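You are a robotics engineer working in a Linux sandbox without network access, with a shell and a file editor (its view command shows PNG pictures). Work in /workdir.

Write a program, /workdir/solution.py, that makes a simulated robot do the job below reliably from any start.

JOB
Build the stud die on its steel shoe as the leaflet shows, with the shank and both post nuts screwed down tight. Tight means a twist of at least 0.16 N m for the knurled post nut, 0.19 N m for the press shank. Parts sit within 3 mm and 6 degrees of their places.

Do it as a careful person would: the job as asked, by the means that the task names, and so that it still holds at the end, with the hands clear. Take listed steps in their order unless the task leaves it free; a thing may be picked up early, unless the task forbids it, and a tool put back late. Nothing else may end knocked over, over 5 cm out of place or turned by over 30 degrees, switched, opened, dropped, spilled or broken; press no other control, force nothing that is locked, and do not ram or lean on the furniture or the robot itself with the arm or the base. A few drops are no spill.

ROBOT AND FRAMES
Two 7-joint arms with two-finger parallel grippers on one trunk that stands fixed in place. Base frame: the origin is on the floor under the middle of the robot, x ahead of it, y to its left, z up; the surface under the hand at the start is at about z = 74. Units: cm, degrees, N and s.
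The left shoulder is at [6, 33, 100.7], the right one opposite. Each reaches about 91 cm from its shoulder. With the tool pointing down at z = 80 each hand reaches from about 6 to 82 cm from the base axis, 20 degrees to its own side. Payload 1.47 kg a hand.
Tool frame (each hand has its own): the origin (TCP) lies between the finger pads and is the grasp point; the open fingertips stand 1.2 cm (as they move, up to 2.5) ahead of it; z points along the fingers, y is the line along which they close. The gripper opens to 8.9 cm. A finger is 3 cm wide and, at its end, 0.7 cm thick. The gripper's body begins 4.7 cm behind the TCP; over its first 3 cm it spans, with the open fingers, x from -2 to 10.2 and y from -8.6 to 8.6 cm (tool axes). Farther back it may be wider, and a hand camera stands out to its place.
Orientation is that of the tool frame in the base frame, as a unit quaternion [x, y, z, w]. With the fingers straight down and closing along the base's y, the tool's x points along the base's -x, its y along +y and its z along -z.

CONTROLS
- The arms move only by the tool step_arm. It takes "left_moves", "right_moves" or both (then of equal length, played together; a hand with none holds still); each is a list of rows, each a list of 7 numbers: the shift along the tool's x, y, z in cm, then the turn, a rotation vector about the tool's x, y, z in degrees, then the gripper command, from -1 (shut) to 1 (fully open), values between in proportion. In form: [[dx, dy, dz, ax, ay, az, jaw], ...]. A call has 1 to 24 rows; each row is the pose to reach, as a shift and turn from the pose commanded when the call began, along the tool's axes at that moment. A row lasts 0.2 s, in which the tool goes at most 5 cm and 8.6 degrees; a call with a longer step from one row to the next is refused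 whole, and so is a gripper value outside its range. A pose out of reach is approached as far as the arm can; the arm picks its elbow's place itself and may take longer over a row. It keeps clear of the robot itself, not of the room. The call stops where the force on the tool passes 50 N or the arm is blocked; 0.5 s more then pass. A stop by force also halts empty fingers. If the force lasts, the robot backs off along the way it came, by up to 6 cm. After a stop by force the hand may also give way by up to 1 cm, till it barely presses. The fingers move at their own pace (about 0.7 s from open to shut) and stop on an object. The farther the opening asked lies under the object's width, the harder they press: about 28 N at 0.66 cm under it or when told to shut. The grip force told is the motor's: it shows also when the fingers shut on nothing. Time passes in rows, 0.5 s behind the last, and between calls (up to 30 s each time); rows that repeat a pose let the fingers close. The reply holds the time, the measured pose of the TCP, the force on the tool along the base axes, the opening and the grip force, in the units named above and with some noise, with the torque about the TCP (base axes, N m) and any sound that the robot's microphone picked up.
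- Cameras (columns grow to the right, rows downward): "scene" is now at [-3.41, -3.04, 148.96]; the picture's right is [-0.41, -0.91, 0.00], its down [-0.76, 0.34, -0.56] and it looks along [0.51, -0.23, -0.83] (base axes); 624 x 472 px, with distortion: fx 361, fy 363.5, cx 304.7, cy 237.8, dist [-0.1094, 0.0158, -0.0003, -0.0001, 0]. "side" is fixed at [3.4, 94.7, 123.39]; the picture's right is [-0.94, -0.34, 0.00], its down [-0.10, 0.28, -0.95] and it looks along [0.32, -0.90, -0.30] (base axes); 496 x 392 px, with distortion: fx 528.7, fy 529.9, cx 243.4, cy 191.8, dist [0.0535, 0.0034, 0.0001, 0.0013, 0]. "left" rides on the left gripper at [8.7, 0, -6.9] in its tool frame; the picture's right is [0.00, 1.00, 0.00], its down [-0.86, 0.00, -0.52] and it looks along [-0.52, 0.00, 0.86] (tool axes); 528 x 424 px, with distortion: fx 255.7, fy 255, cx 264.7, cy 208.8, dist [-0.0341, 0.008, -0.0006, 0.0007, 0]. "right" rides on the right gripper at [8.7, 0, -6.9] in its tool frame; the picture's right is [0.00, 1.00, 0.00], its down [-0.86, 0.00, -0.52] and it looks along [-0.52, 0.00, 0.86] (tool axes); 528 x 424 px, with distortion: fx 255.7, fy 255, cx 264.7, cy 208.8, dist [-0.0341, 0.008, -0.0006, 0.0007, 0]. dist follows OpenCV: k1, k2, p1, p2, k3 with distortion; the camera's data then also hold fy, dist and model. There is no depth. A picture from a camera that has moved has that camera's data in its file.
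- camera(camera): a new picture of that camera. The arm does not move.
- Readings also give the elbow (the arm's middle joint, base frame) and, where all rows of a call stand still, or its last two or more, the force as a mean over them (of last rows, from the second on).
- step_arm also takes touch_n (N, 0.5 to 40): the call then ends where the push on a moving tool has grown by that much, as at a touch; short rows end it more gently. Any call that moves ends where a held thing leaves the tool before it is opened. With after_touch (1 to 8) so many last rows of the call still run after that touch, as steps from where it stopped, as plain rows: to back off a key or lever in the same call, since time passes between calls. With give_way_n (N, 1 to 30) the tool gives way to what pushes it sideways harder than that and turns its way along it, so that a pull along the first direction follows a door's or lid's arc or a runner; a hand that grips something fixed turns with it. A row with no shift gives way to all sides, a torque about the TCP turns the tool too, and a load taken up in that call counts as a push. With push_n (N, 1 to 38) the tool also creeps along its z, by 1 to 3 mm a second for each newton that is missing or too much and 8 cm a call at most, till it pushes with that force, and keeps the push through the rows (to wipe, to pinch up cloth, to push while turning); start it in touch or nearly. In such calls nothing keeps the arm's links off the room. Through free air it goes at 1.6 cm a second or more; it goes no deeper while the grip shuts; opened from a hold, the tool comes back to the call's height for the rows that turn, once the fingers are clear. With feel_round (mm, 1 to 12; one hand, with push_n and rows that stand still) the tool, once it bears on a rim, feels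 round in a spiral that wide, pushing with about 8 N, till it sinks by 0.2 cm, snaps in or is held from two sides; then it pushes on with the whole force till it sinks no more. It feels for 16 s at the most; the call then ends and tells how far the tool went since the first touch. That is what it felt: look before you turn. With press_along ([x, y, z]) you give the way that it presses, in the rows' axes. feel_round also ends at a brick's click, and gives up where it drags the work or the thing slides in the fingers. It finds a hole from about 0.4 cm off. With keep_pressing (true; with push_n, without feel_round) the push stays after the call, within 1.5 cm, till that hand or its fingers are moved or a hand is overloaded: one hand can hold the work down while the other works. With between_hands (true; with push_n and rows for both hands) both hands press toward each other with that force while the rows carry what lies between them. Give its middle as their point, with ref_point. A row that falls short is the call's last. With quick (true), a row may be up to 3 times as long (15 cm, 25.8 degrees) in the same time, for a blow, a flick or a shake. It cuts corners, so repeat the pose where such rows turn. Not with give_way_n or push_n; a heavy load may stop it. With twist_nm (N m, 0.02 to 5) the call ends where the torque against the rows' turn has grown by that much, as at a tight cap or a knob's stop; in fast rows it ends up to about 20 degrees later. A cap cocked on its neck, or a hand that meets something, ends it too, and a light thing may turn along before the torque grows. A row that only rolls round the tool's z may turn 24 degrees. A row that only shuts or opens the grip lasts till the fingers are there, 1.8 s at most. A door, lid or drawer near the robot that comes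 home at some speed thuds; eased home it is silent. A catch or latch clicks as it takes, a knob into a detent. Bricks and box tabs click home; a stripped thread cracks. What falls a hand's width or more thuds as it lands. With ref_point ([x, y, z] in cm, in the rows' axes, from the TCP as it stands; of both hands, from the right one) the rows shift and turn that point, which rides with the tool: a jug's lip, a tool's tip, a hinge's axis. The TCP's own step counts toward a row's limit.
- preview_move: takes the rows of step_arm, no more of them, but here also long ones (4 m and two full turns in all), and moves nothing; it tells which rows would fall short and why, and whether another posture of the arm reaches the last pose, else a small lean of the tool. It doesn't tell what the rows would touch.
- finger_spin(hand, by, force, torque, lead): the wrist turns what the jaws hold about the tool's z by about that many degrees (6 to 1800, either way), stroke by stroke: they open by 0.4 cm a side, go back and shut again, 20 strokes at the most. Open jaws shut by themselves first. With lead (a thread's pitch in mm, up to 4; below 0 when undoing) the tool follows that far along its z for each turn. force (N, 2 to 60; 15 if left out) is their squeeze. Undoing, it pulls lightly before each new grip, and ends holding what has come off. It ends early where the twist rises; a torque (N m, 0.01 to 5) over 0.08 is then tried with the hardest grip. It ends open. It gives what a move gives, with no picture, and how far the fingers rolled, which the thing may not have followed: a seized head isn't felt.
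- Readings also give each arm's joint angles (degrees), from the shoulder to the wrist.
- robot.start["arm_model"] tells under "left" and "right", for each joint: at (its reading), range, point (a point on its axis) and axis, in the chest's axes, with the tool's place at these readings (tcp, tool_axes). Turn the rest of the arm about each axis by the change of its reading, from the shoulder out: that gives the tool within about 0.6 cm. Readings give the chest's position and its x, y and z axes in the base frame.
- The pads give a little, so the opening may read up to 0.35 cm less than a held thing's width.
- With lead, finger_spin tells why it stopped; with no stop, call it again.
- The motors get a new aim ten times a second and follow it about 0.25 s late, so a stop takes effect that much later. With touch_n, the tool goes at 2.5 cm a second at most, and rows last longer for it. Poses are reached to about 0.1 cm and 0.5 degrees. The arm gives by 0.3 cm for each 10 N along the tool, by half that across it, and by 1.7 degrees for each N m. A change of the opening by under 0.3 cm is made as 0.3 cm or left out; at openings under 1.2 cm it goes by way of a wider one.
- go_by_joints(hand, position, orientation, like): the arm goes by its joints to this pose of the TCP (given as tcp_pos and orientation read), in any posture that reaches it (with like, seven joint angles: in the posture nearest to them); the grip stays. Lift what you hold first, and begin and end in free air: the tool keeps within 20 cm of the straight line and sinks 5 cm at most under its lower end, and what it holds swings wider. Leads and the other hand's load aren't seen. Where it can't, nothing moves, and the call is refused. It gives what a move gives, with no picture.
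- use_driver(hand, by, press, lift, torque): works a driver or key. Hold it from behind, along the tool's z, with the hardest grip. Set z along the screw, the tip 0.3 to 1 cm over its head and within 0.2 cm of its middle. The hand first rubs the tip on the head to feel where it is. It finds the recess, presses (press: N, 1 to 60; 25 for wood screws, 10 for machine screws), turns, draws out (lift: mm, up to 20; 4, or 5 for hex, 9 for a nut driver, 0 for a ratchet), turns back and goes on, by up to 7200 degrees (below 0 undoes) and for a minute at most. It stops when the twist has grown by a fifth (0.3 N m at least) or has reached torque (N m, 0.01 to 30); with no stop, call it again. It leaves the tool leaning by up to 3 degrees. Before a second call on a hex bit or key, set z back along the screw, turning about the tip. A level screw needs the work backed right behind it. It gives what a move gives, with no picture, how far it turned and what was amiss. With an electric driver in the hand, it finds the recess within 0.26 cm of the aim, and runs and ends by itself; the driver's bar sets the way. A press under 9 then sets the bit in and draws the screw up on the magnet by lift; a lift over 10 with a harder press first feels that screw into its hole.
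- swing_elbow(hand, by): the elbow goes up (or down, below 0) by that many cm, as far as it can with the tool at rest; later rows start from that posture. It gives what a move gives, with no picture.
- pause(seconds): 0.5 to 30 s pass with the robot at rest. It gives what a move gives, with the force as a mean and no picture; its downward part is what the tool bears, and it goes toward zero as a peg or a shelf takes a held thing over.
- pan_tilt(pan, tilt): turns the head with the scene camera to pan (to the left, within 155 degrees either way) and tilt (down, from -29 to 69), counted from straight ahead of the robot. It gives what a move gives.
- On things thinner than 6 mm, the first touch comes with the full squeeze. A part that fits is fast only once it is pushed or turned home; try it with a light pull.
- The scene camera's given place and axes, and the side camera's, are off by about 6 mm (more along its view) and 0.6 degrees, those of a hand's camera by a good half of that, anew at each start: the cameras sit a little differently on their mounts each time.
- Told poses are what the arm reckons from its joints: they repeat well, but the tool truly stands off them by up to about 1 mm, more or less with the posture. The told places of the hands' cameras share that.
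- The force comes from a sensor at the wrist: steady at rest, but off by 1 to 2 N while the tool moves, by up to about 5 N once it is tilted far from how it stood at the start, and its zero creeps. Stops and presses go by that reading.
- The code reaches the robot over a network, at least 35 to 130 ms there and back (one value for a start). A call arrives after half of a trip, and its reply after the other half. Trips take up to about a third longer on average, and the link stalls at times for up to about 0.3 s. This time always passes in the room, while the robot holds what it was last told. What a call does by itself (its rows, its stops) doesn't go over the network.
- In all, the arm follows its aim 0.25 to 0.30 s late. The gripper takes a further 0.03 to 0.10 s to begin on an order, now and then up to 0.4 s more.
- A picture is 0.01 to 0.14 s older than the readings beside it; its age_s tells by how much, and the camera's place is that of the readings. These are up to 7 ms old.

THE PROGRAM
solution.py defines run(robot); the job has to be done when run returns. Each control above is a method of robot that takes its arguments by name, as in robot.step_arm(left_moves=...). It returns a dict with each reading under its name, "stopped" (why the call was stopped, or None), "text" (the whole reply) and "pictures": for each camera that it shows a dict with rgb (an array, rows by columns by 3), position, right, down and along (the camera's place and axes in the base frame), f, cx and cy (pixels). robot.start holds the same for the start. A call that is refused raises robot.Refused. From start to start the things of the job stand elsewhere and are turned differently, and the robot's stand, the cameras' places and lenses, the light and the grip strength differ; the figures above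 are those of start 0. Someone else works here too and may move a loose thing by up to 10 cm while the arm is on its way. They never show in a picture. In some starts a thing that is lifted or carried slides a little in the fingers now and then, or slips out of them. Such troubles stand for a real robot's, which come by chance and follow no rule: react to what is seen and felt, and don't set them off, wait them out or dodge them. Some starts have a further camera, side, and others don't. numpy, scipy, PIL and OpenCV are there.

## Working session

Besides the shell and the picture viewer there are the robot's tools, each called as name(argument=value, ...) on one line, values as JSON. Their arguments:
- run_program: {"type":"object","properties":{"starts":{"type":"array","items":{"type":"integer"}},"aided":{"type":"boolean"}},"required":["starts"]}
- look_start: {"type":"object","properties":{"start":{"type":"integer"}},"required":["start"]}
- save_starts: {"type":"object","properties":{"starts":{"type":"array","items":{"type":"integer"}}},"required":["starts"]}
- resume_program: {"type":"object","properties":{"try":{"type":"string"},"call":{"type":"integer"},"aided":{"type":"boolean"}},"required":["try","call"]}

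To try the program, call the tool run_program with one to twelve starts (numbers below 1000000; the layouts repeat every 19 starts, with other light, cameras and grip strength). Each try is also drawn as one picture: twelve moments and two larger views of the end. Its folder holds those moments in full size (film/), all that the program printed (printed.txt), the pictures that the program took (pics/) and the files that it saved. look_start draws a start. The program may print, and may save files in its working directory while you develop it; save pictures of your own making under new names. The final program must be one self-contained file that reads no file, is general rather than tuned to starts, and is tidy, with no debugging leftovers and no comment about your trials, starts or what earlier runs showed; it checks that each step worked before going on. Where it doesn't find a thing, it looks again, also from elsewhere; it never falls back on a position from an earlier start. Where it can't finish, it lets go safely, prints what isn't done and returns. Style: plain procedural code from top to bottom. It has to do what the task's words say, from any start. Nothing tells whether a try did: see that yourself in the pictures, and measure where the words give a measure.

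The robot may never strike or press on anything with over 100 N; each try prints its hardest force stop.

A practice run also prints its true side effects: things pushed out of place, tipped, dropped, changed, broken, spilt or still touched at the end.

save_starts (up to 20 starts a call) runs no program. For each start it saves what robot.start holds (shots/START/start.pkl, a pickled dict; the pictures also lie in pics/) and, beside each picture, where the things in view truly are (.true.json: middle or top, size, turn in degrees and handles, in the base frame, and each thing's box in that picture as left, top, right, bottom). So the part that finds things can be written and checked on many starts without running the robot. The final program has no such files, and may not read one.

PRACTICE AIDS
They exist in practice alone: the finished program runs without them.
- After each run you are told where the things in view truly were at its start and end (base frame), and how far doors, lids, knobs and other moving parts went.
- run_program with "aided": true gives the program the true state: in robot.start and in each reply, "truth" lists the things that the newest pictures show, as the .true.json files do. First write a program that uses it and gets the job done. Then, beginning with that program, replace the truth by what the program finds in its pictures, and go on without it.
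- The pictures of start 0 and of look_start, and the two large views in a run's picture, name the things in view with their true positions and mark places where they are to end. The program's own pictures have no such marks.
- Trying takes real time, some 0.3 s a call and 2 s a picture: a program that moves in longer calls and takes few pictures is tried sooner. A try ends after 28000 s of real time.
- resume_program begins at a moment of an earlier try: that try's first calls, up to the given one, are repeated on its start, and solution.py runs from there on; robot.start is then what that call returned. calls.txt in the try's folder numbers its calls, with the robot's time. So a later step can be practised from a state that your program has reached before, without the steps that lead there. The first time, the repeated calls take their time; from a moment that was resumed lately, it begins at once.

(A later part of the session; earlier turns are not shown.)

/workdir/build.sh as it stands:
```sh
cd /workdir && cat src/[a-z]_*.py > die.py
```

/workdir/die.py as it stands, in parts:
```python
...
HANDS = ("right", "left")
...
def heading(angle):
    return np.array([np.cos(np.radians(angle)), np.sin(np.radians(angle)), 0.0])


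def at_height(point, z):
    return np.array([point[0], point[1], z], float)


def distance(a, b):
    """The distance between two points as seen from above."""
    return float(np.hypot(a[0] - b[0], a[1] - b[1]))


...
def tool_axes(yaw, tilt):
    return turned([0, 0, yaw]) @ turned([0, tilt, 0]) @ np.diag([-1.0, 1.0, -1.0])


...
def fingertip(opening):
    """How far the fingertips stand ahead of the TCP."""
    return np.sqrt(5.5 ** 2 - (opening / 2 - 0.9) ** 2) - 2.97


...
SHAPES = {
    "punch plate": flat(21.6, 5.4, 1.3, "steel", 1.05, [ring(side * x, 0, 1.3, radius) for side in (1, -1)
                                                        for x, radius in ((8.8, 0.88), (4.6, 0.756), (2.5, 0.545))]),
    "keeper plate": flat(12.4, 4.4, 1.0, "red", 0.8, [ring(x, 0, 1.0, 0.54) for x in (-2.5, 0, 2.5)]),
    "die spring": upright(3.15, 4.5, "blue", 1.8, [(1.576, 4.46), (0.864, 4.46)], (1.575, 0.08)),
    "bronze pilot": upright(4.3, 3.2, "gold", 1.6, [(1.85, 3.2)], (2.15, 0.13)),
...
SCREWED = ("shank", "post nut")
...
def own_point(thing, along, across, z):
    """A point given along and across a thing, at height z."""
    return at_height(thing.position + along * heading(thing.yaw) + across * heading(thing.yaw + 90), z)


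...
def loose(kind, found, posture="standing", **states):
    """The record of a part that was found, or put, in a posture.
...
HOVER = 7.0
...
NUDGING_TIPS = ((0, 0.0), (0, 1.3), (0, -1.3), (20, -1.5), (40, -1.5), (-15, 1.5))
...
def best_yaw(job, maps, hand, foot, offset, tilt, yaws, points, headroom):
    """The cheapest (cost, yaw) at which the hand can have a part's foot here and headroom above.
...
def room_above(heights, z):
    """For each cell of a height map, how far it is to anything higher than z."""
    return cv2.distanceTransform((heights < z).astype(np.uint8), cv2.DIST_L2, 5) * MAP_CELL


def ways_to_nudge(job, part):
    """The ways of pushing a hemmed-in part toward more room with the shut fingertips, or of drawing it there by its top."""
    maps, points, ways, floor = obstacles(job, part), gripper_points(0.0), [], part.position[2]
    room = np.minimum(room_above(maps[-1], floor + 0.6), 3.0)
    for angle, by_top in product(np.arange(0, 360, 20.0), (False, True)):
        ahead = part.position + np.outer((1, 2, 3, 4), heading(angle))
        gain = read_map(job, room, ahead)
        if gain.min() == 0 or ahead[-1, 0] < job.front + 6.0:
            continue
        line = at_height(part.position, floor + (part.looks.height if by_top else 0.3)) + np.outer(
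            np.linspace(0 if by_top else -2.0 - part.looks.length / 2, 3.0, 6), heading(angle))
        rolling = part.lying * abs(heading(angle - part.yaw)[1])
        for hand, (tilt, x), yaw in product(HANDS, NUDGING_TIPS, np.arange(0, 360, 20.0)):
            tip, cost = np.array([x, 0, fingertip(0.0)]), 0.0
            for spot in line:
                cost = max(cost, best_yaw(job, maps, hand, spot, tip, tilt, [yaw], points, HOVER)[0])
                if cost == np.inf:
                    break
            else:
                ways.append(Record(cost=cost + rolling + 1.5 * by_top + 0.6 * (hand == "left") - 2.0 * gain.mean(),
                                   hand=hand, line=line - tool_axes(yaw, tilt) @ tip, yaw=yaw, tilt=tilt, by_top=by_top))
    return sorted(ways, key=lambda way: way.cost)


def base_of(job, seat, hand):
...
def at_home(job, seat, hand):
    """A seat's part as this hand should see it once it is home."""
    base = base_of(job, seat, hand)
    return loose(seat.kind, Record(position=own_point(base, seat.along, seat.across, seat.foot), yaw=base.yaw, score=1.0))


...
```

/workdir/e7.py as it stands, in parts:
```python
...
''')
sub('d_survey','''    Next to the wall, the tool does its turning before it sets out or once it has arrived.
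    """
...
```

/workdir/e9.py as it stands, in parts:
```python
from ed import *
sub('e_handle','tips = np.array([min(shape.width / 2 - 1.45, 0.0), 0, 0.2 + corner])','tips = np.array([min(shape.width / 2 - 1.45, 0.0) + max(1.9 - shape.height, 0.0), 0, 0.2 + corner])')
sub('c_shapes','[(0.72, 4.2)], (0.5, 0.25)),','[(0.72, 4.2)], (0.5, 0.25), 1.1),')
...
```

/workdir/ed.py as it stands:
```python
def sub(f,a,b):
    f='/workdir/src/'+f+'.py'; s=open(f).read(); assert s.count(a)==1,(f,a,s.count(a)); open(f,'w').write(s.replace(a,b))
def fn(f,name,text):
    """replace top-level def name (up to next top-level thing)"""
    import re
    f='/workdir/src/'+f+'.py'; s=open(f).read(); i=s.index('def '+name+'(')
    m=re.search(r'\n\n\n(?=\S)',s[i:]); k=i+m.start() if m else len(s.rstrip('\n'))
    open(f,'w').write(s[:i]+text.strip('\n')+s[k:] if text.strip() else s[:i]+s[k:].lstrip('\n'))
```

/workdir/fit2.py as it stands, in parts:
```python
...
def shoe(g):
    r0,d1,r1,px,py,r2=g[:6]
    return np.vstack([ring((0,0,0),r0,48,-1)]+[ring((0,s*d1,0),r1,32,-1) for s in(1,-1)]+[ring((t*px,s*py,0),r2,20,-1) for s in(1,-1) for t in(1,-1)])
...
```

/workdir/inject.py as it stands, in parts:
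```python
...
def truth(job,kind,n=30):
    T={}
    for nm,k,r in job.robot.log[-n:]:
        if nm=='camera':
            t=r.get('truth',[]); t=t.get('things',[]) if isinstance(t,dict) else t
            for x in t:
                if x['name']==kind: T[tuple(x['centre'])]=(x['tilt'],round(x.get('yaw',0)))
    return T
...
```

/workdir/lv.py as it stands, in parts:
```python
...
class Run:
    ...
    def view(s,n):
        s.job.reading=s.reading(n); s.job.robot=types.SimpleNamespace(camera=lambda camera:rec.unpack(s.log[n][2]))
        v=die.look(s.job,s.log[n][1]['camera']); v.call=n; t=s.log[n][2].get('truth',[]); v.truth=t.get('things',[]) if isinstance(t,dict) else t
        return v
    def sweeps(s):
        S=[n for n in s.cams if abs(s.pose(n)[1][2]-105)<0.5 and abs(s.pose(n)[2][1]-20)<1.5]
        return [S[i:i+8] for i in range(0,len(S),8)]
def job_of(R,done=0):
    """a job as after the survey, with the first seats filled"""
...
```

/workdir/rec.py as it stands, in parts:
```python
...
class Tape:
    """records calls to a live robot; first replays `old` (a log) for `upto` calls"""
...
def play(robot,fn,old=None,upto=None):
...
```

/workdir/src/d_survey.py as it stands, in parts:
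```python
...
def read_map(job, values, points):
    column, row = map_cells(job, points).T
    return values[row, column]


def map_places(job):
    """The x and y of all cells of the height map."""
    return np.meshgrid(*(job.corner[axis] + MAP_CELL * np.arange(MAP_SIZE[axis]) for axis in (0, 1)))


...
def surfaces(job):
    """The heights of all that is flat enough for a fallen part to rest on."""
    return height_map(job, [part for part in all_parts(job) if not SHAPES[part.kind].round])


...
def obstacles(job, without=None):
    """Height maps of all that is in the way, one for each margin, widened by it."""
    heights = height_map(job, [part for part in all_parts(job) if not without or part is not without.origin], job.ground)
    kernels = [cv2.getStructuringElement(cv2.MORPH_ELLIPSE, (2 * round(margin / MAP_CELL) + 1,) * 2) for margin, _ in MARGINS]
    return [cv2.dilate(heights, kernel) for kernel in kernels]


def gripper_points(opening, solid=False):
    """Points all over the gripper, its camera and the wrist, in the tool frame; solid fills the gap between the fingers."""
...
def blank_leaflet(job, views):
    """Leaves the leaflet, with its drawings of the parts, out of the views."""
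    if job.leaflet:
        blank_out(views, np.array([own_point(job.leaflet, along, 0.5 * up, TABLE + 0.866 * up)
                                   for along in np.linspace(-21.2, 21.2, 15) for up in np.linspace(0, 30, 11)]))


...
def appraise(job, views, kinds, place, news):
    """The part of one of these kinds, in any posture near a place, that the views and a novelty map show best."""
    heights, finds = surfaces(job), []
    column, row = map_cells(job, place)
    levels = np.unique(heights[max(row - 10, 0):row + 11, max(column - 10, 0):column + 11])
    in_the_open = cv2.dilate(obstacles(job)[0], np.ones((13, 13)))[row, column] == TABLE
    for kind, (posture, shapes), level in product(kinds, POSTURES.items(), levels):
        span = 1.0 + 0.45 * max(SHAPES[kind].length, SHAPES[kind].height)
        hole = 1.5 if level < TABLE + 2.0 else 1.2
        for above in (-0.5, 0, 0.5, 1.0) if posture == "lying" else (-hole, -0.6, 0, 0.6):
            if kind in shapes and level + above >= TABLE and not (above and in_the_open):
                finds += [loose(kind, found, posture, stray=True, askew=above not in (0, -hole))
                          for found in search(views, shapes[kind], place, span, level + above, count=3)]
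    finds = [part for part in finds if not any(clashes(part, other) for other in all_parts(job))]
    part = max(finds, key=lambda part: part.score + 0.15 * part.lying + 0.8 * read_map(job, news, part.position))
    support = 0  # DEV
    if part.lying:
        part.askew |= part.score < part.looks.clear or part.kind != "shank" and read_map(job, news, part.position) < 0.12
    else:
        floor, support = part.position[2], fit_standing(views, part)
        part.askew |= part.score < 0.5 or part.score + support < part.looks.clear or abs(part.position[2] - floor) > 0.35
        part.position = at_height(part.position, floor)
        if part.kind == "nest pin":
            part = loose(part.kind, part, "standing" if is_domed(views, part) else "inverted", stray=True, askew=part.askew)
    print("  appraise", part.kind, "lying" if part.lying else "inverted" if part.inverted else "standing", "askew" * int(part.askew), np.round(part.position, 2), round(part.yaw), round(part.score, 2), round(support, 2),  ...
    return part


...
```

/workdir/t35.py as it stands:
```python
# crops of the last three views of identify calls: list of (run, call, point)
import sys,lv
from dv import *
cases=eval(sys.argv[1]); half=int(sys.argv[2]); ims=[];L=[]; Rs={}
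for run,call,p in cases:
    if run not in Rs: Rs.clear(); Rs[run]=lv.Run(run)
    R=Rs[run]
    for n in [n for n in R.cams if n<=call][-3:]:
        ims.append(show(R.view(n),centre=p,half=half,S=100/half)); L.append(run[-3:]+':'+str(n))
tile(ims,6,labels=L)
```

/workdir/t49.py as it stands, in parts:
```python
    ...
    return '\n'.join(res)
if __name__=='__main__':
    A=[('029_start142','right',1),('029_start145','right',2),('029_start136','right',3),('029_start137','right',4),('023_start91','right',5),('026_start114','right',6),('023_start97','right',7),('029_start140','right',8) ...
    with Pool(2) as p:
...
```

View /workdir/tmp/m.png

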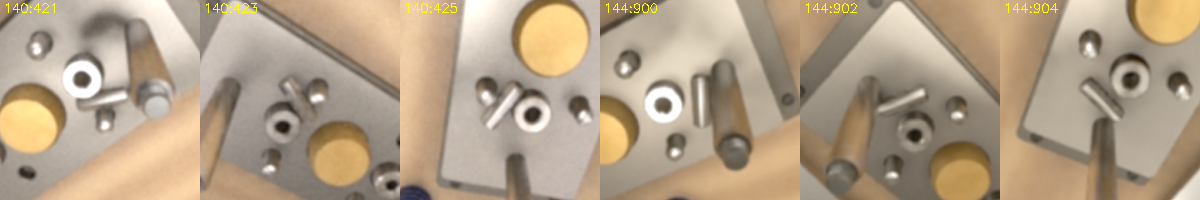

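```bash
cd /workdir; cp -r src tmp/src029; python - <<'EOF'
from ed import *
fn('e_handle','ways_to_nudge','''def ways_to_nudge(job, part):
    """The ways of pushing a hemmed-in part toward more room with the shut fingertips, or of drawing it there by its top."""
    maps, points, ways = obstacles(job, part), gripper_points(0.0), []
    floor, looks = max(part.position[2], read_map(job, surfaces(job), part.position)), part.looks
    room = np.minimum(room_above(maps[-1], floor + 0.6), 3.0)
    for angle in np.arange(0, 360, 20.0):
        ahead = part.position + np.outer((1, 2, 3, 4), heading(angle))
        gain, rolling = read_map(job, room, ahead), part.lying * abs(heading(angle - part.yaw)[1])
        if gain.min() == 0 or ahead[-1, 0] < job.front + 6.0:
            continue
        behind = at_height(part.position, floor + 0.3) - (2.0 + looks.length / 2) * heading(angle)
        strokes = [(False, behind, 5.0 + looks.length / 2)]
        strokes += [(True, own_point(part, share * looks.length, 0, floor + looks.height), 3.0) for share in (0, 0.35, -0.35)]
        for (by_top, start, length), hand, (tilt, x), yaw in product(strokes, HANDS, NUDGING_TIPS, np.arange(0, 360, 20.0)):
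            line, tip, cost = np.linspace(start, start + length * heading(angle), 6), np.array([x, 0, fingertip(0.0)]), 0.0
            for spot in line:
                cost = max(cost, best_yaw(job, maps, hand, spot, tip, tilt, [yaw], points, HOVER)[0])
                if cost == np.inf:
                    break
            else:
                ways.append(Record(cost=cost + 2.0 * rolling + 1.5 * by_top + 0.6 * (hand == "left") - 2.0 * gain.mean(),
                                   hand=hand, line=line - tool_axes(yaw, tilt) @ tip, yaw=yaw, tilt=tilt, by_top=by_top))
    return sorted(ways, key=lambda way: way.cost)
''')
sub('d_survey','''    part = max(finds, key=lambda part: part.score + 0.15 * part.lying + 0.8 * read_map(job, news, part.position))
''','''    part = max(finds, key=lambda part: (part.score + 0.15 * part.lying - 0.03 * part.askew
                                        + 0.8 * read_map(job, news, part.position)))
''')
EOF
sh build.sh
cat > t50.py <<'EOF'
import lv,die,cv2,time
from dv import *
def test(run,done,k,p,y,post='lying',rel=False):
    R=lv.Run(run); job=lv.job_of(R,done); job.working='right'
    p=np.array(p,float)
    if rel: p[:2]+=R.shoe.position[:2]
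    job.parts.pop([q.kind for q in job.parts].index(k))
    p=loose(k,Record(position=p,yaw=float(y),score=.7),post,stray=True); job.parts.append(p); t=time.time()
    W=ways_to_nudge(job,p); print(run,k,p.position,R.shoe.position,len(W),round(time.time()-t,1))
    for w in W[:3]: print('   ',round(w.cost,1),w.hand,w.by_top,w.yaw,w.tilt,w.line[0],w.line[-1]-w.line[0])
if __name__=='__main__':
    test('029_start140',6,'nest pin',(51.87,-5.28,76.5),70)
    test('029_start144',6,'nest pin',(40.99,1.88,76.5),160)
    test('029_start144',6,'nest pin',(40.84,1.73,76.),160)
EOF
python t50.py; grep -n -E "check|inspect nest pin 0.[6-9]" runs/029_start144/out.txt | tail -5
```

```text
029_start140 nest pin [51.87 -5.28 76.5 ] [49.97 -9.88 74.  ] 5 4.2
    2.3 right True 280.0 40 [52.352 -4.585 80.545] [1.5   2.598 0.   ]
    2.8 right True 300.0 40 [52.492 -4.534 80.545] [1.5   2.598 0.   ]
    3.4 right True 300.0 40 [52.492 -4.534 80.545] [2.298 1.928 0.   ]
029_start144 nest pin [40.99  1.88 76.5 ] [39.94 -5.02 74.  ] 26 7.1
    2.2 right True 340.0 0 [43.33   1.028 80.156] [2.298 1.928 0.   ]
    2.5 right True 340.0 0 [43.33   1.028 80.156] [1.5   2.598 0.   ]
    3.1 right True 0.0 40 [42.538  1.473 80.545] [2.819 1.026 0.   ]
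029_start144 nest pin [40.84  1.73 76.  ] [39.94 -5.02 74.  ] 12 6.8
    3.1 right True 0.0 40 [42.388  1.323 80.545] [2.819 1.026 0.   ]
    3.3 right True 0.0 40 [42.388  1.323 80.545] [3. 0. 0.]
    3.7 right True 0.0 40 [42.388  1.323 80.545] [2.298 1.928 0.   ]
52:  check 0.93 0.75 [ 0.05 -0.04] -90.2
60:  check 0.84 0.87 [ 0. -0.] -90.2
68:  check 0.7 0.77 [-0.08 -0.  ] -90.2
138:  check 0.64 0.55 [-0.09  0.  ] -90.2
147:  check 0.59 0.45 [-0.02  0.01] -90.2
```

```bash
cd /workdir; cat > t51.py <<'EOF'
import sys,io,contextlib,rec,die,inject
inject.P=0.6; inject.LAST=7; inject.MOST=4; inject.SEED=2
run,upto=sys.argv[1],int(sys.argv[2])
t=rec.Tape(None,f'runs/{run}/log.pkl',upto); f=io.StringIO()
try:
    with contextlib.redirect_stdout(f): inject.run(t)
except rec.End as e: print(e,len(t.log))
print('\n'.join(l[:160] for l in f.getvalue().split('\n')[-8:]))
EOF
(python t51.py 029_start140 425 > tmp/a.txt 2>&1 &) ; python t51.py 029_start144 700; sleep 5; cat tmp/a.txt; sed -n 148,166p runs/029_start144/out.txt | cut -c1-170; sed -n 424,428p runs/029_start140/calls.txt
```

```text
replay diverged at call 601: go_by_joints vs step_arm 601
the part slipped out of the fingers; looking again
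TROUBLE at call 556 1230.0 [43.08 -8.84 85.58] 0.0
  inspect nest pin 0.58 0.29 [ 0.39 -0.47 -0.15] -90.2
  again [('plate', 92, 93), ('plate', 83, 83), ('spring', 86, 85), ('spring', 84, 84), ('nut', 95, 95), ('nut', 94, 94), ('collar', 87, 87), ('collar', 86, 85),
  leads ['nest pin'] [([41.3, 1.6], 0.63), ([41.9, 24.0], 0.0), ([42.2, 32.0], 0.0), ([41.5, 23.0], 0.14)]
  appraise nest pin lying  [40.89  1.88 76.5 ] 160 0.46 0 [0.5, 0.47, 0.46]
IDENT ? | nest pin | 598 | [41.34, 1.58, 74.0] | 0 | {}

end of tape 426
TROUBLE at call 381 780.8 [ 53.03 -13.86  87.02] 0.0
  inspect nest pin 0.53 0.29 [ 0.63 -0.51  0.28] -90.0
  unfold right [-39.3, -43.8, 10.5, 134.1, 7.5, 89.3, -9.5] [ 50. -10.  98.] -262 0
  again [('plate', 91, 91), ('plate', 84, 84), ('spring', 89, 88), ('spring', 87, 88), ('nut', 94, 94), ('nut', 93, 93), ('collar', 90, 90), ('collar', 83, 84),
  leads ['nest pin'] [([52.2, -4.7], 0.53), ([51.9, 27.0], 0.0)]
  appraise nest pin lying  [51.87 -5.28 76.5 ] 70 0.42 0 [0.48, 0.5, 0.42]
IDENT ? | nest pin | 425 | [52.17, -4.68, 74.0] | 0 | {(51.9, -5.5, 77.1): (90, -26), (53.1, -6.2, 77.0): (0, 23), (46.9, -6.2, 77.0): (0, -90)}

nest pin 1193.2 call 541
  sight nest pin left 0 0.0 170 0.9 0.81 0.77 [ 0.   -0.04] -0.0
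  down [ 0.03 -0.04  0.05] None
  grip 1.18 [-0.03  0.    4.77] [0.4, 0.2, 0.4] [8.6, 1.5, 5.3, 149.2, -0.1, 29.4, 4.1]
INJECT nest pin [43.08, -8.84, 85.58] 0.0
the part slipped out of the fingers; looking again
TROUBLE at call 556 1230.0 [43.08 -8.84 85.58] 0.0
  inspect nest pin 0.58 0.26 [ 0.39 -0.46 -0.14] -90.2
  again [('plate', 92, 93), ('plate', 83, 83), ('spring', 86, 85), ('spring', 84, 84), ('nut', 95, 95), ('nut', 94, 94), ('collar', 87, 87), ('collar', 85, 85), ('shank',
  leads ['nest pin'] [([41.3, 1.6], 0.63), ([41.9, 24.0], 0.0), ([42.2, 32.0], 0.0), ([41.5, 23.0], 0.14)]
  appraise nest pin lying askew [40.89  1.73 76.  ] 160 0.45 0 [0.5, 0.48, 0.46]
IDENT ? | nest pin | 598 | [41.34, 1.58, 74.0] | 0 | {}
  unfold right [64.7, 2.9, -21.0, 100.0, 1.0, 77.1, 109.3] [ 30. -38. 108.] -192 0
  appraise nest pin inverted askew [43.76 23.58 76.4 ] 0 0.65 0.41 [0.62, 0.65, 0.27]
IDENT ? | nest pin | 608 | [41.95, 24.03, 74.3] | 0 | {}
  appraise nest pin standing askew [41.46 30.39 76.4 ] 0 0.66 0.45 [0.66, 0.59, 0.31]
IDENT ? | nest pin | 614 | [42.24, 31.98, 74.3] | 0 | {}
  appraise nest pin inverted askew [41.52 23.44 74.  ] 0 0.55 0.29 [0.6, 0.62, 0.41]
IDENT ? | nest pin | 620 | [41.54, 22.98, 74.0] | 0 | {}
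424 865.1 s step_arm
425 865.2 s camera
426 882.5 s step_arm
427 883.9 s step_arm
428 887.0 s step_arm
```

```bash
cd /workdir; cat > solution.py <<'EOF'
import sys; sys.path.insert(0,'/workdir')
import rec, die, inject
inject.P=0.6; inject.LAST=7; inject.MOST=4; inject.SEED=2
def run(robot):
    run,upto=('029_start140',425) if robot.start['time']<1000 else ('029_start144',598)
    fill=die.fill
    class D(inject.Dropper):
        def step_arm(s,**kw):
            return s.t.step_arm(**kw) if len(s.t.log)>upto else super().step_arm(**kw)
    inject.Dropper=D
    rec.play(robot, inject.run, f'/workdir/runs/{run}/log.pkl', upto)
EOF
sed -n 598,599p runs/029_start144/calls.txt
```

```text
598 1310.1 s camera
599 1312.1 s step_arm
```

resume_program(try="029_start140", call=425, aided=true)

```text
start 140: the program ran to its end; ended at 1999 s after 511 calls; force stops 0; side effects: none; picture: runs/030_start140/film.png
truly, at the start (base frame, cm): bronze pilot middle [40.2, 14.1, 75.6], turned -45.0 degrees; nest pin middle [52.0, 27.0, 76.0], turned -90.0 degrees; nest pin middle [52.0, 23.0, 76.0], turned -90.0 degrees; nest pin middle [52.0, 19.0, 76.0], turned -90.0 degrees; nest pin middle [52.0, 15.0, 76.0], turned -90.0 degrees; punch plate middle [34.9, -7.8, 76.1], turned -86.0 degrees; keeper plate middle [39.0, -34.5, 74.5], turned -13.0 degrees; anvil middle [42.3, 2.9, 75.3], turned 83.0 degrees; stop collar middle [35.3, 35.0, 75.3], turned -153.0 degrees; die spring middle [57.2, 5.3, 76.2], turned -148.0 degrees; punch middle [56.0, 27.0, 76.7], turned -90.0 degrees; headed dowel middle [56.0, 19.0, 76.4], turned -90.0 degrees; anvil middle [47.2, 9.4, 75.3], turned 9.0 degrees; stop collar middle [69.0, 20.0, 75.3], turned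 -150.0 degrees; die spring middle [56.8, -27.7, 76.2], turned -114.0 degrees; punch middle [56.0, 23.0, 76.7], turned -90.0 degrees
truly, at the end (base frame, cm): bronze pilot middle [50.0, -10.0, 76.9], turned -36.0 degrees; nest pin middle [52.4, -3.6, 77.1], turned 163.0 degrees; nest pin middle [46.9, -13.8, 77.0], turned -120.0 degrees; nest pin middle [53.1, -6.2, 77.0], turned 23.0 degrees; nest pin middle [46.9, -6.2, 77.0], turned -90.0 degrees; punch plate middle [34.9, -7.8, 76.1], turned -86.0 degrees; keeper plate middle [39.0, -34.5, 74.5], turned -13.0 degrees; anvil middle [50.0, -14.6, 76.6], turned -59.0 degrees; stop collar middle [35.3, 35.0, 75.3], turned -153.0 degrees; die spring middle [57.2, 5.3, 76.2], turned -148.0 degrees; punch middle [56.0, 27.0, 76.7], turned -90.0 degrees; headed dowel middle [56.0, 19.0, 76.4], turned -90.0 degrees; anvil middle [49.9, -5.4, 76.6], turned 59.0 degrees; stop collar middle [69.0, 20.0, 75.3], turned -150.0 degrees; die spring middle [56.8, -27.7, 76.2], turned -114.0 degrees; punch middle [56.0, 23.0, 76.7], turned -90.0 degrees
0 slips 4 injected 14 troubles GAVE UP nest pin the nest pin could not be fitted ; looking again {(52 / Not fitted: stop collar, stop collar, die spring, die spring, punch pl
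```

resume_program(try="029_start144", call=598, aided=true)

```text
start 144: the program ran to its end; ended at 2461 s after 485 calls; force stops 0; side effects: none; picture: runs/031_start144/film.png
truly, at the start (base frame, cm): bronze pilot middle [47.7, 2.5, 75.6], turned -153.0 degrees; nest pin middle [42.0, 32.0, 76.0], turned -90.0 degrees; nest pin middle [42.0, 28.0, 76.0], turned -90.0 degrees; nest pin middle [42.0, 24.0, 76.0], turned -90.0 degrees; nest pin middle [42.0, 20.0, 76.0], turned -90.0 degrees; punch plate middle [28.2, 0.3, 76.1], turned -98.0 degrees; keeper plate middle [44.7, -25.6, 74.5], turned 42.0 degrees; anvil middle [37.3, 18.5, 75.3], turned 61.0 degrees; stop collar middle [24.7, 15.6, 75.3], turned -112.0 degrees; die spring middle [50.1, -4.9, 76.2], turned -98.0 degrees; punch middle [46.0, 32.0, 76.7], turned -90.0 degrees; headed dowel middle [46.0, 24.0, 76.4], turned -90.0 degrees; anvil middle [53.6, 16.4, 75.3], turned -119.0 degrees; stop collar middle [27.2, 25.6, 75.3], turned 62.0 degrees; die spring middle [49.0, -9.9, 76.2], turned 177.0 degrees; punch middle [46.0, 28.0, 76.7], turned -90.0 degrees
truly, at the end (base frame, cm): 
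1 slips 3 injected 13 troubles GAVE UP nest pin the nest pin could not be fitted ; looking again {} / Not fitted: stop collar, stop collar, die spring, die spring, punch pl
```

```bash
cd /workdir; sed -n '111,$p' runs/030_start140/out.txt | grep -v -E "again \[|unfold|TROUBLE|inspect|leads" | cut -c1-170 | head -50; echo; sed -n '158,$p' runs/031_start144/out.txt | grep -v -E "again \[|unfold|TROUBLE|inspect|leads" | cut -c1-170 | head -60
```

```text
  appraise nest pin lying  [51.87 -5.28 76.5 ] 70 0.42 0 [0.48, 0.5, 0.42]
IDENT ? | nest pin | 425 | [52.17, -4.68, 74.0] | 0 | {(51.9, -5.5, 77.1): (90, -26), (53.1, -6.2, 77.0): (0, 23), (46.9, -6.2, 77.0): (0, -90)}
  nudge right True [52.4 -4.6 80.5] [53.9 -2.  80.5] 280.0 40 True -0.1
  nudged [52.42 -4.56 80.56] [-1.3, 1.0, 2.1] None
  nudged [53.87 -2.04 80.54] [-1.1, -0.1, 2.7] None
the nest pin could not be gripped where it was; looking again
  appraise nest pin inverted askew [52.66 -3.56 75.9 ] 0 0.45 0.41 [0.5, 0.5, 0.31]
IDENT ? | nest pin | 470 | [53.17, -3.08, 74.0] | 0 | {(53.4, -2.9, 77.1): (90, -26), (53.1, -6.2, 77.0): (0, 23)}
  appraise nest pin lying askew [53.22 -2.73 77.  ] 60 0.3 0 [0.51, 0.5, 0.32]
IDENT ? | nest pin | 476 | [51.87, -5.28, 76.5] | 0 | {(53.4, -2.9, 77.1): (90, -26), (53.1, -6.2, 77.0): (0, 23), (46.9, -6.2, 77.0): (0, -90)}
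  appraise nest pin inverted askew [52.69 26.91 74.3 ] 0 0.58 0.23 [0.58, 0.59, 0.31]
IDENT ? | nest pin | 484 | [51.9, 26.99, 74.3] | 0 | {}
  grab nest pin right 0 -1.35 turn 0 gap 2.4 tips 3.7 [52.7 -3.6 75.1] 180 7.2
  down [-0.01  0.01  0.05] None
  grip 0.0 [-1.34 -0.    6.17] [-0.7, 0.5, 0.1] [5.1, 32.2, 30.0, 104.5, -20.7, 48.8, 45.0]
the nest pin was not gripped; looking again
  appraise nest pin inverted askew [52.69 -3.45 76.5 ] 0 0.48 0.33 [0.55, 0.5, 0.34]
IDENT ? | nest pin | 534 | [53.17, -3.08, 74.0] | 0 | {(53.4, -2.9, 77.1): (90, -26), (53.1, -6.2, 77.0): (0, 23)}
  appraise nest pin inverted askew [52.34 -3.56 75.3 ] 0 0.42 0.33 [0.51, 0.52, 0.35]
IDENT ? | nest pin | 540 | [51.87, -5.28, 76.5] | 0 | {(53.4, -2.9, 77.1): (90, -26), (53.1, -6.2, 77.0): (0, 23), (46.9, -6.2, 77.0): (0, -90)}
  appraise nest pin inverted askew [51.84 27.61 74.3 ] 0 0.59 0.27 [0.59, 0.59, 0.31]
IDENT ? | nest pin | 548 | [51.9, 26.99, 74.3] | 0 | {}
  appraise nest pin inverted askew [51.84 27.49 74.  ] 0 0.63 0.3 [0.6, 0.63, 0.43]
IDENT ? | nest pin | 554 | [51.77, 25.72, 74.0] | 0 | {}
  grab nest pin right 0 -1.35 turn 0 gap 2.4 tips 3.4 [52.7 -3.5 75.7] 180 8.2
  down [0.05 0.04 0.03] None
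  grip 0.0 [-1.4  -0.    5.84] [-0.4, 0.3, -0.1] [31.1, 28.4, 0.4, 104.6, -0.3, 47.0, 31.7]
the nest pin was not gripped; looking again
  appraise nest pin lying askew [53.47 -2.63 76.5 ] 70 0.29 0 [0.53, 0.49, 0.32]
IDENT ? | nest pin | 603 | [53.17, -3.08, 74.0] | 0 | {(53.4, -2.9, 77.1): (90, -26), (53.1, -6.2, 77.0): (0, 23)}
  appraise nest pin lying askew [53.22 -2.73 77.  ] 60 0.28 0 [0.5, 0.49, 0.33]
IDENT ? | nest pin | 609 | [51.87, -5.28, 76.5] | 0 | {(53.4, -2.9, 77.1): (90, -26), (53.1, -6.2, 77.0): (0, 23), (46.9, -6.2, 77.0): (0, -90)}
  appraise nest pin inverted askew [51.83 27.58 74.3 ] 0 0.58 0.29 [0.59, 0.6, 0.31]
IDENT ? | nest pin | 617 | [52.07, 26.82, 74.3] | 0 | {}
  grab nest pin left 0 2.44 turn 145 gap 2.4 tips 0.9 [53.5 -2.6 75.7] 395 7.1
  down [ 0.01 -0.01  0.04] None
  grip 0.0 [2.43 0.   3.36] [0.5, 0.0, -0.1] [14.5, 40.2, 24.7, 93.9, -20.5, 50.6, -97.6]
the nest pin was not gripped; looking again
  appraise nest pin standing askew [52.78 -2.78 75.3 ] 0 0.49 0.52 [0.51, 0.53, 0.28]
IDENT ? | nest pin | 666 | [52.37, -3.28, 74.0] | 0 | {(52.4, -3.6, 77.1): (90, 163), (53.1, -6.2, 77.0): (0, 23)}
  appraise nest pin lying askew [52.42 -3.38 76.5 ] 70 0.29 0 [0.5, 0.53, 0.29]
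IDENT ? | nest pin | 672 | [53.47, -2.63, 75.7] | 0 | {(52.4, -3.6, 77.1): (90, 163), (53.1, -6.2, 77.0): (0, 23)}
  grab nest pin right 0 1.35 turn 0 gap 1.3 tips 3.4 [52.8 -2.8 74.5] 0 10.4
  down [ 0.02  0.01 -0.01] None
  grip 0.0 [ 1.33 -0.    5.88] [-0.3, 0.0, 0.1] [5.9, 34.3, 30.2, 103.0, -22.4, 48.9, -133.1]
the nest pin was not gripped; looking again
  appraise nest pin inverted askew [52.11 -2.63 76.5 ] 0 0.49 0.35 [0.52, 0.5, 0.28]
IDENT ? | nest pin | 717 | [52.37, -3.28, 74.0] | 0 | {(52.4, -3.6, 77.1): (90, 163), (53.1, -6.2, 77.0): (0, 23)}
  appraise nest pin standing askew [52.19 -3.51 77.1 ] 0 0.49 0.42 [0.5, 0.53, 0.28]
IDENT ? | nest pin | 723 | [53.47, -2.63, 75.7] | 0 | {(52.4, -3.6, 77.1): (90, 163), (53.1, -6.2, 77.0): (0, 23)}

  appraise nest pin lying  [40.89  1.88 76.5 ] 160 0.46 0 [0.5, 0.47, 0.46]
IDENT ? | nest pin | 598 | [41.34, 1.58, 74.0] | 0 | {}
  nudge right True [42.4  1.5 80.5] [45.4  1.5 80.5] 0.0 40 True -0.18
  nudged [42.46  1.48 80.47] [-0.2, 1.2, 1.8] None
  nudged [45.42  1.41 80.35] [-0.2, 1.3, 0.1] None
the nest pin could not be gripped where it was; looking again
  appraise nest pin lying askew [43.39  1.73 76.5 ] 150 0.37 0 [0.5, 0.51, 0.37]
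IDENT ? | nest pin | 650 | [42.94, 1.58, 74.0] | 0 | {}
  appraise nest pin lying askew [42.99  1.28 76.  ] 150 0.44 0 [0.5, 0.52, 0.44]
IDENT ? | nest pin | 656 | [40.89, 1.88, 76.5] | 0 | {}
  appraise nest pin inverted askew [41.78 24.74 74.3 ] 0 0.59 0.21 [0.6, 0.6, 0.26]
IDENT ? | nest pin | 664 | [41.94, 24.03, 74.3] | 0 | {}
  grab nest pin right 0 2.44 turn 35 gap 2.4 tips 0.9 [43.4  1.7 75.7] 365 6.1
  down [ 0.02 -0.04  0.02] None
  grip 0.0 [2.42 0.   3.38] [0.5, 0.0, 0.2] [30.8, 25.9, 11.0, 114.2, -7.3, 40.6, -138.9]
the nest pin was not gripped; looking again
  appraise nest pin lying askew [42.34  2.28 76.5 ] 130 0.25 0 [0.5, 0.51, 0.29]
IDENT ? | nest pin | 717 | [42.34, 1.98, 74.0] | 0 | {}
  appraise nest pin inverted askew [42.34  2.32 77.1 ] 0 0.52 0.3 [0.51, 0.52, 0.31]
IDENT ? | nest pin | 723 | [43.39, 1.73, 75.7] | 0 | {}
  appraise nest pin lying askew [41.94  2.03 76.5 ] 140 0.28 0 [0.5, 0.51, 0.31]
IDENT ? | nest pin | 729 | [40.89, 1.88, 76.5] | 0 | {}
  appraise nest pin inverted askew [41.95 24.9  74.3 ] 0 0.58 0.24 [0.61, 0.62, 0.26]
IDENT ? | nest pin | 739 | [41.94, 24.03, 74.3] | 0 | {}
  appraise nest pin inverted askew [41.41 30.46 76.4 ] 0 0.63 0.45 [0.63, 0.58, 0.31]
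IDENT ? | nest pin | 745 | [41.94, 32.08, 74.3] | 0 | {}
  appraise nest pin inverted askew [41.49 23.46 74.  ] 0 0.55 0.29 [0.58, 0.6, 0.4]
IDENT ? | nest pin | 751 | [41.54, 22.98, 74.0] | 0 | {}
  nudge left True [43.5  1.5 80.5] [46.5  1.5 80.5] 20.0 40 True -0.16
  nudged [43.53  1.51 80.49] [0.6, 1.1, 2.0] None
  nudged [46.54  1.54 80.32] [0.5, 0.8, -0.9] None
the nest pin could not be gripped where it was; looking again
  appraise nest pin lying askew [42.49  2.13 76.5 ] 130 0.27 0 [0.53, 0.51, 0.29]
IDENT ? | nest pin | 797 | [42.34, 1.98, 74.0] | 0 | {}
  appraise nest pin inverted askew [42.57  2.53 77.1 ] 0 0.53 0.27 [0.51, 0.55, 0.3]
IDENT ? | nest pin | 803 | [43.39, 1.73, 75.7] | 0 | {}
  appraise nest pin lying askew [41.94  1.88 76.  ] 130 0.36 0 [0.52, 0.53, 0.36]
IDENT ? | nest pin | 809 | [40.89, 1.88, 76.5] | 0 | {}
  appraise nest pin lying askew [40.29 32.08 74.  ] 90 0.48 0 [0.65, 0.62, 0.48]
IDENT ? | nest pin | 817 | [41.64, 32.08, 74.3] | 0 | {}
  appraise nest pin inverted askew [41.51 23.46 74.  ] 0 0.56 0.3 [0.6, 0.59, 0.41]
IDENT ? | nest pin | 823 | [41.54, 22.98, 74.0] | 0 | {}
  appraise nest pin lying askew [45.14  0.63 74.  ] 90 0.39 0 [0.52, 0.5, 0.39]
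IDENT ? | nest pin | 834 | [46.94, 3.18, 74.0] | 0 | {}
  nudge left True [43.2  0.8 80.5] [46.2  0.8 80.5] 260.0 40 True -0.16
  nudged [43.21  0.75 80.5 ] [1.2, 0.3, 4.4] None
  nudged [46.15  0.78 80.38] [2.0, 0.0, 1.8] None
the nest pin could not be gripped where it was; looking again
  appraise nest pin lying askew [43.24  1.78 76.5 ] 130 0.29 0 [0.52, 0.51, 0.32]
IDENT ? | nest pin | 887 | [42.94, 1.78, 74.0] | 0 | {}
  appraise nest pin inverted askew [41.52 23.51 74.  ] 0 0.56 0.32 [0.61, 0.61, 0.4]
IDENT ? | nest pin | 897 | [41.54, 22.98, 74.0] | 0 | {}
  appraise nest pin lying askew [44.69  0.73 75.  ] 90 0.38 0 [0.42, 0.4, 0.42]
IDENT ? | nest pin | 906 | [46.94, 2.98, 74.0] | 0 | {}
  nudge right True [44.5  1.3 80.2] [45.   4.3 80.2] 340.0 0 True -0.2
  nudged [44.47  1.35 80.08] [1.3, 0.4, 2.0] None
  nudged [44.94  4.29 79.95] [1.1, 0.5, -0.3] None
the nest pin could not be gripped where it was; looking again
  appraise nest pin lying askew [42.74  3.23 76.5 ] 130 0.35 0 [0.49, 0.48, 0.35]
IDENT ? | nest pin | 956 | [42.74, 2.78, 74.0] | 0 | {}
```

```bash
cd /workdir; python t35.py "[('030_start140',470,(53.4,-2.9,77.1)),('030_start140',666,(52.4,-3.6,77.1)),('031_start144',650,(43.4,1.7,77.1)),('031_start144',887,(43.2,1.8,77.1))]" 50; grep -h -B1 "^IDENT" runs/02[1-9]*/out.txt runs/03*/out.txt | grep -c IDENT; ls t3[3-9].py t4[0-2].py | while read f; do echo "== $f: $(head -c 300 $f | tr '\n' '|')"; done
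```

```text
800
== t33.py: from dv import *|import io,contextlib|for s in range(19,38):|    j=J(s); j.seats=leaflet_steps(); j.shoe_for={h:j.shoe for h in HANDS}; j.held=None; j.parts=[]; j.tried=[]|    with contextlib.redirect_stdout(io.StringIO()): survey(j,j.views)|    p=[p for p in j.parts if p.kind=='shank'][0]; j.parts=
== t34.py: # crops of camera calls a..b of a run round a point|import sys,lv|from dv import *|R=lv.Run(sys.argv[1]); a,b=int(sys.argv[2]),int(sys.argv[3]); p=eval(sys.argv[4]); kind=sys.argv[5] if len(sys.argv)>5 else 'anvil'|V=[R.view(n) for n in R.cams if a<=n<=b]; ims=[];L=[]|for v in V:|    u=project(v,np.
== t35.py: # crops of the last three views of identify calls: list of (run, call, point)|import sys,lv|from dv import *|cases=eval(sys.argv[1]); half=int(sys.argv[2]); ims=[];L=[]; Rs={}|for run,call,p in cases:|    if run not in Rs: Rs.clear(); Rs[run]=lv.Run(run)|    R=Rs[run]|    for n in [n for n in R.cams
== t36.py: import lv,die,cv2,time|from dv import *|R=lv.Run('024_start105'); job=lv.job_of(R,5); job.working='right'|def test(job,p):|    job.parts.append(p); t=time.time()|    W=ways_to_take(job,p); print('take',len(W),[(round(w.cost,1),w.grip.tilt,w.grip.shift,w.gap) for w in W[:3]],round(time.time()-t,1))| 
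== t37.py: import lv,die,cv2|from dv import *|R=lv.Run('024_start104'); job=lv.job_of(R,6); job.working='right'|print(job.shoe,job.rack.position,job.front,job.wall)|p=loose('nest pin',Record(position=np.array([60,-29,74.]),yaw=0.,score=.7),'inverted',stray=True); job.parts.append(p)|T=ways_with(job,[grip_on(p,
== t38.py: import lv,re|from dv import *|def mottle(view,centre):|    disc=np.vstack([ring(0,0,0,r,int(70*r)) for r in (0.1,0.2,0.3)])[:,:3]+centre|    sh=cv2.remap(view.layers,project(view,disc)[None].astype(np.float32),None,cv2.INTER_LINEAR)[0,:,:3].mean(1)|    return sh.std()|def case(R,calls,p):|    V=[R.v
== t39.py: import lv,re|from dv import *|R=lv.Run('024_start102')|C=[]|for i,l in enumerate(R.out):|    if l.startswith('IDENT ? | post nut'):|        f=l.split('|'); m=re.search(r'\[ ?([-\d. ]+)\] \d+ ([\d.]+)',R.out[i-1]); p=np.array(m.group(1).split(),float)|        if 58<p[0]<70 and -13<p[1]<0 or float(m.g
== t41.py: import glob,re,collections|nat=collections.Counter(); inj=collections.Counter(); seats=collections.Counter(); runs=0; per=[]|for d in sorted(glob.glob('runs/0[12][0-9]_*')):|    if d.split('/')[1][:3] not in ('019','021','023','024','026'): continue|    try: L=open(d+'/out.txt').read().split('\n')| 
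== t42.py: import glob,re,numpy as np|rows=[]|for d in sorted(glob.glob('runs/02[46]_*')):|    L=open(d+'/out.txt').read().split('\n'); leads=[]; seen=set()|    for i,l in enumerate(L):|        if l.startswith('  leads'): leads=eval(l[l.index('] [')+2:]) if '] [' in l else []|        if l.startswith('IDENT') a
```

View /workdir/tmp/m.png

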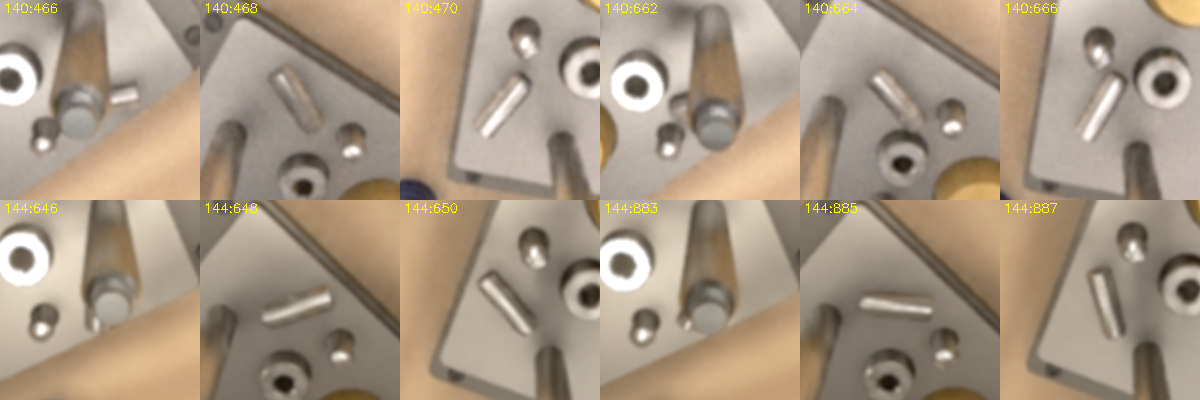

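```bash
cd /workdir; df -h . | tail -1; mkdir -p tmp/cases; cat > t52.py <<'EOF'
# extracts identify cases with truth
import glob,re,pickle,os,lv,sys
from dv import *
KINDS=list(SHAPES)
def one(d):
    run=d.split('/')[1]
    try: L=open(d+'/out.txt').read().split('\n')
    except: return 0
    C=[]; done=-1; seen={}
    for i,l in enumerate(L):
        if re.match(r'^(%s) [\d.]+ call'%'|'.join(KINDS),l): done+=1
        if l.startswith('IDENT ? '):
            f=[x.strip() for x in l.split('|')]; kinds=f[1].split(','); call=int(f[2]); place=np.array(eval(f[3])); T=eval(f[5])
            if run[:3] in('030',) and call<=425 or run[:3]=='031' and call<=598: continue
            C.append((done,kinds,call,place,T,L[i-1]))
    if not C: return 0
    R=lv.Run(run); n=0
    if not R.sweeps() or len(R.sweeps()[0])<8: return 0
    base=lv.job_of(R,0)
    for done,kinds,call,place,T,line in C:
        seats=[own_point(R.shoe,s.along,s.across,s.foot) for s in base.seats[:done] if s.kind in kinds]
        T={k:v for k,v in T.items() if distance(k,place)<3.2 and not any(distance(k,s)<0.3 and v[0]<3 for s in seats)}
        key=tuple(sorted(T)) or (kinds[0],tuple(np.round(place[:2]/2)))
        seen[key]=seen.get(key,0)+1
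        if seen[key]>1: continue
        calls=[c for c in R.cams if c<=call][-3:]
        V=[R.view(c) for c in calls]
        for v in V: v.layers=v.layers.astype(np.float16)
        j=Record(**{k:v for k,v in vars(base).items() if k not in('table_views','robot','reading')})
        pickle.dump(Record(run=run,call=call,done=done,kinds=kinds,place=place,truth=T,line=line,views=V,job=j),open(f'tmp/cases/{run}_{call}.pkl','wb')); n+=1
    return n
if __name__=='__main__':
    from multiprocessing import Pool
    D=sorted(d for d in glob.glob('runs/0*') if d.split('/')[1][:3] in('024','026','029','030','031'))
    with Pool(2,maxtasksperchild=1) as p:
        for d,n in zip(D,p.imap(one,D)): print(d[5:],n,end='; ',flush=True)
EOF
timeout 570 python t52.py; ls tmp/cases | wc -l; du -sh tmp/cases
```

```text
/dev/vda        252G   16G   66G  20% /
024_start102 19; 024_start103 6; 024_start104 9; 024_start105 6; 024_start106 2; 024_start107 4; 024_start108 16; 024_start109 15; 026_start110 4; 026_start111 29; 026_start112 10; 026_start113 8; 026_start114 11; 026_start115 8; 026_start116 9; 026_start117 9; 026_start118 6; 026_start119 15; 026_start120 8; 194
1.5G	tmp/casesmultiprocessing.pool.RemoteTraceback: 
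"""
Traceback (most recent call last):
  File "/workdir/t52.py", line 17, in one
    R=lv.Run(run); n=0
  File "/workdir/lv.py", line 6, in __init__
    s.log=pickle.load(open(f'runs/{run}/log.pkl','rb')); s.out=open(f'runs/{run}/out.txt').read().split('\n')
                      ~~~~^^^^^^^^^^^^^^^^^^^^^^^^^^^^
FileNotFoundError: [Errno 2] No such file or directory: 'runs/026_start121/log.pkl'
"""

The above exception was the direct cause of the following exception:

Traceback (most recent call last):
  File "/workdir/t52.py", line 36, in <module>
    for d,n in zip(D,p.imap(one,D)): print(d[5:],n,end='; ',flush=True)
               ~~~^^^^^^^^^^^^^^^^^
FileNotFoundError: [Errno 2] No such file or directory: 'runs/026_start121/log.pkl'
```

```bash
cd /workdir; sed -i "s/in('024','026','029','030','031'))/in('029','030','031'))/" t52.py; timeout 570 python t52.py; ls tmp/cases | wc -l
cat > t53.py <<'EOF'
# benchmark of appraise on the cases
import glob,pickle,io,contextlib,sys,die,copy
from dv import *
def load(f):
    c=pickle.load(open(f,'rb')); j=c.job
    for v in c.views: v.layers=v.layers.astype(np.float32)
    for seat in j.seats[:c.done]:
        seat.part=at_home(j,seat,'right')
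        ks=[p.kind for p in j.parts]
        if seat.kind in ks: j.parts.pop(ks.index(seat.kind))
    j.parts=[p for p in j.parts if p.kind not in c.kinds and distance(p.position,c.place)>1.5]
    x,y=map_places(j); c.news=0.4*np.exp(-((x-c.place[0])**2+(y-c.place[1])**2)/(2*1.6**2))
    return c
def one(f):
    c=load(f); o=io.StringIO()
    with contextlib.redirect_stdout(o):
        die.blank_leaflet(c.job,c.views)
        if hasattr(die,'blank_posts'): die.blank_posts(c.job,c.views)
        p=die.appraise(c.job,c.views,c.kinds,c.place,c.news)
    T=min(c.truth.items(),key=lambda t:distance(t[0],c.place),default=None)
    return Record(name=f.split('/')[-1][:-4],kind=p.kind,T=T,lying=p.lying,inverted=p.inverted,askew=bool(p.askew),position=p.position,yaw=p.yaw,score=p.score,line=o.getvalue().strip(),floor=float(read_map(c.job,surfaces(c.job),T[0] if T else c.place)))
def judge(r):
    if r.T is None: return 'none' if r.askew else 'SURE-none'
    (pos,(tilt,yaw))=r.T; d=distance(pos,r.position)
    true='lying' if 75<tilt<105 else 'standing' if tilt<4 else 'inverted' if tilt>176 else 'askew'
    got='lying' if r.lying else 'inverted' if r.inverted else 'standing'
    if r.kind in('anvil','stop collar','die spring') and true=='inverted': true='standing'
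    if true=='askew': return 'askew-ok' if r.askew and d<1.2 else 'askew-far' if r.askew else 'askew-SURE'
    if got==true and d<0.5: return true+('-unsure' if r.askew else '-ok')
    return true+('-wrong' if r.askew else '-SUREWRONG')
if __name__=='__main__':
    from multiprocessing import Pool
    import collections
    F=sorted(glob.glob('tmp/cases/*.pkl'))
    with Pool(2) as p: R=p.map(one,F,4)
    pickle.dump(R,open(f'tmp/bench_{sys.argv[1]}.pkl','wb'))
    for on in (0,1): print('raised' if on else 'table',sorted(collections.Counter(judge(r) for r in R if (r.floor>74)==on and r.kind not in SCREWED).items()))
EOF
```

```text
029_start134 16; 029_start135 5; 029_start136 17; 029_start137 12; 029_start138 7; 029_start139 9; 029_start140 7; 029_start141 11; 029_start142 28; 029_start143 11; 029_start144 12; 029_start145 15; 030_start140 4; 031_start144 11; 359
```

```bash
cd /workdir; time OMP_NUM_THREADS=1 timeout 570 python t53.py base
```

```text
table [('SURE-none', 28), ('askew-far', 2), ('inverted-ok', 14), ('lying-SUREWRONG', 1), ('lying-ok', 40), ('none', 45), ('standing-ok', 57), ('standing-wrong', 5)]
raised [('SURE-none', 12), ('askew-ok', 17), ('lying-ok', 17), ('lying-unsure', 2), ('lying-wrong', 5), ('none', 31), ('standing-ok', 9), ('standing-unsure', 1)]
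real	0m51.647s
user	1m30.500s
sys	0m4.428s
```

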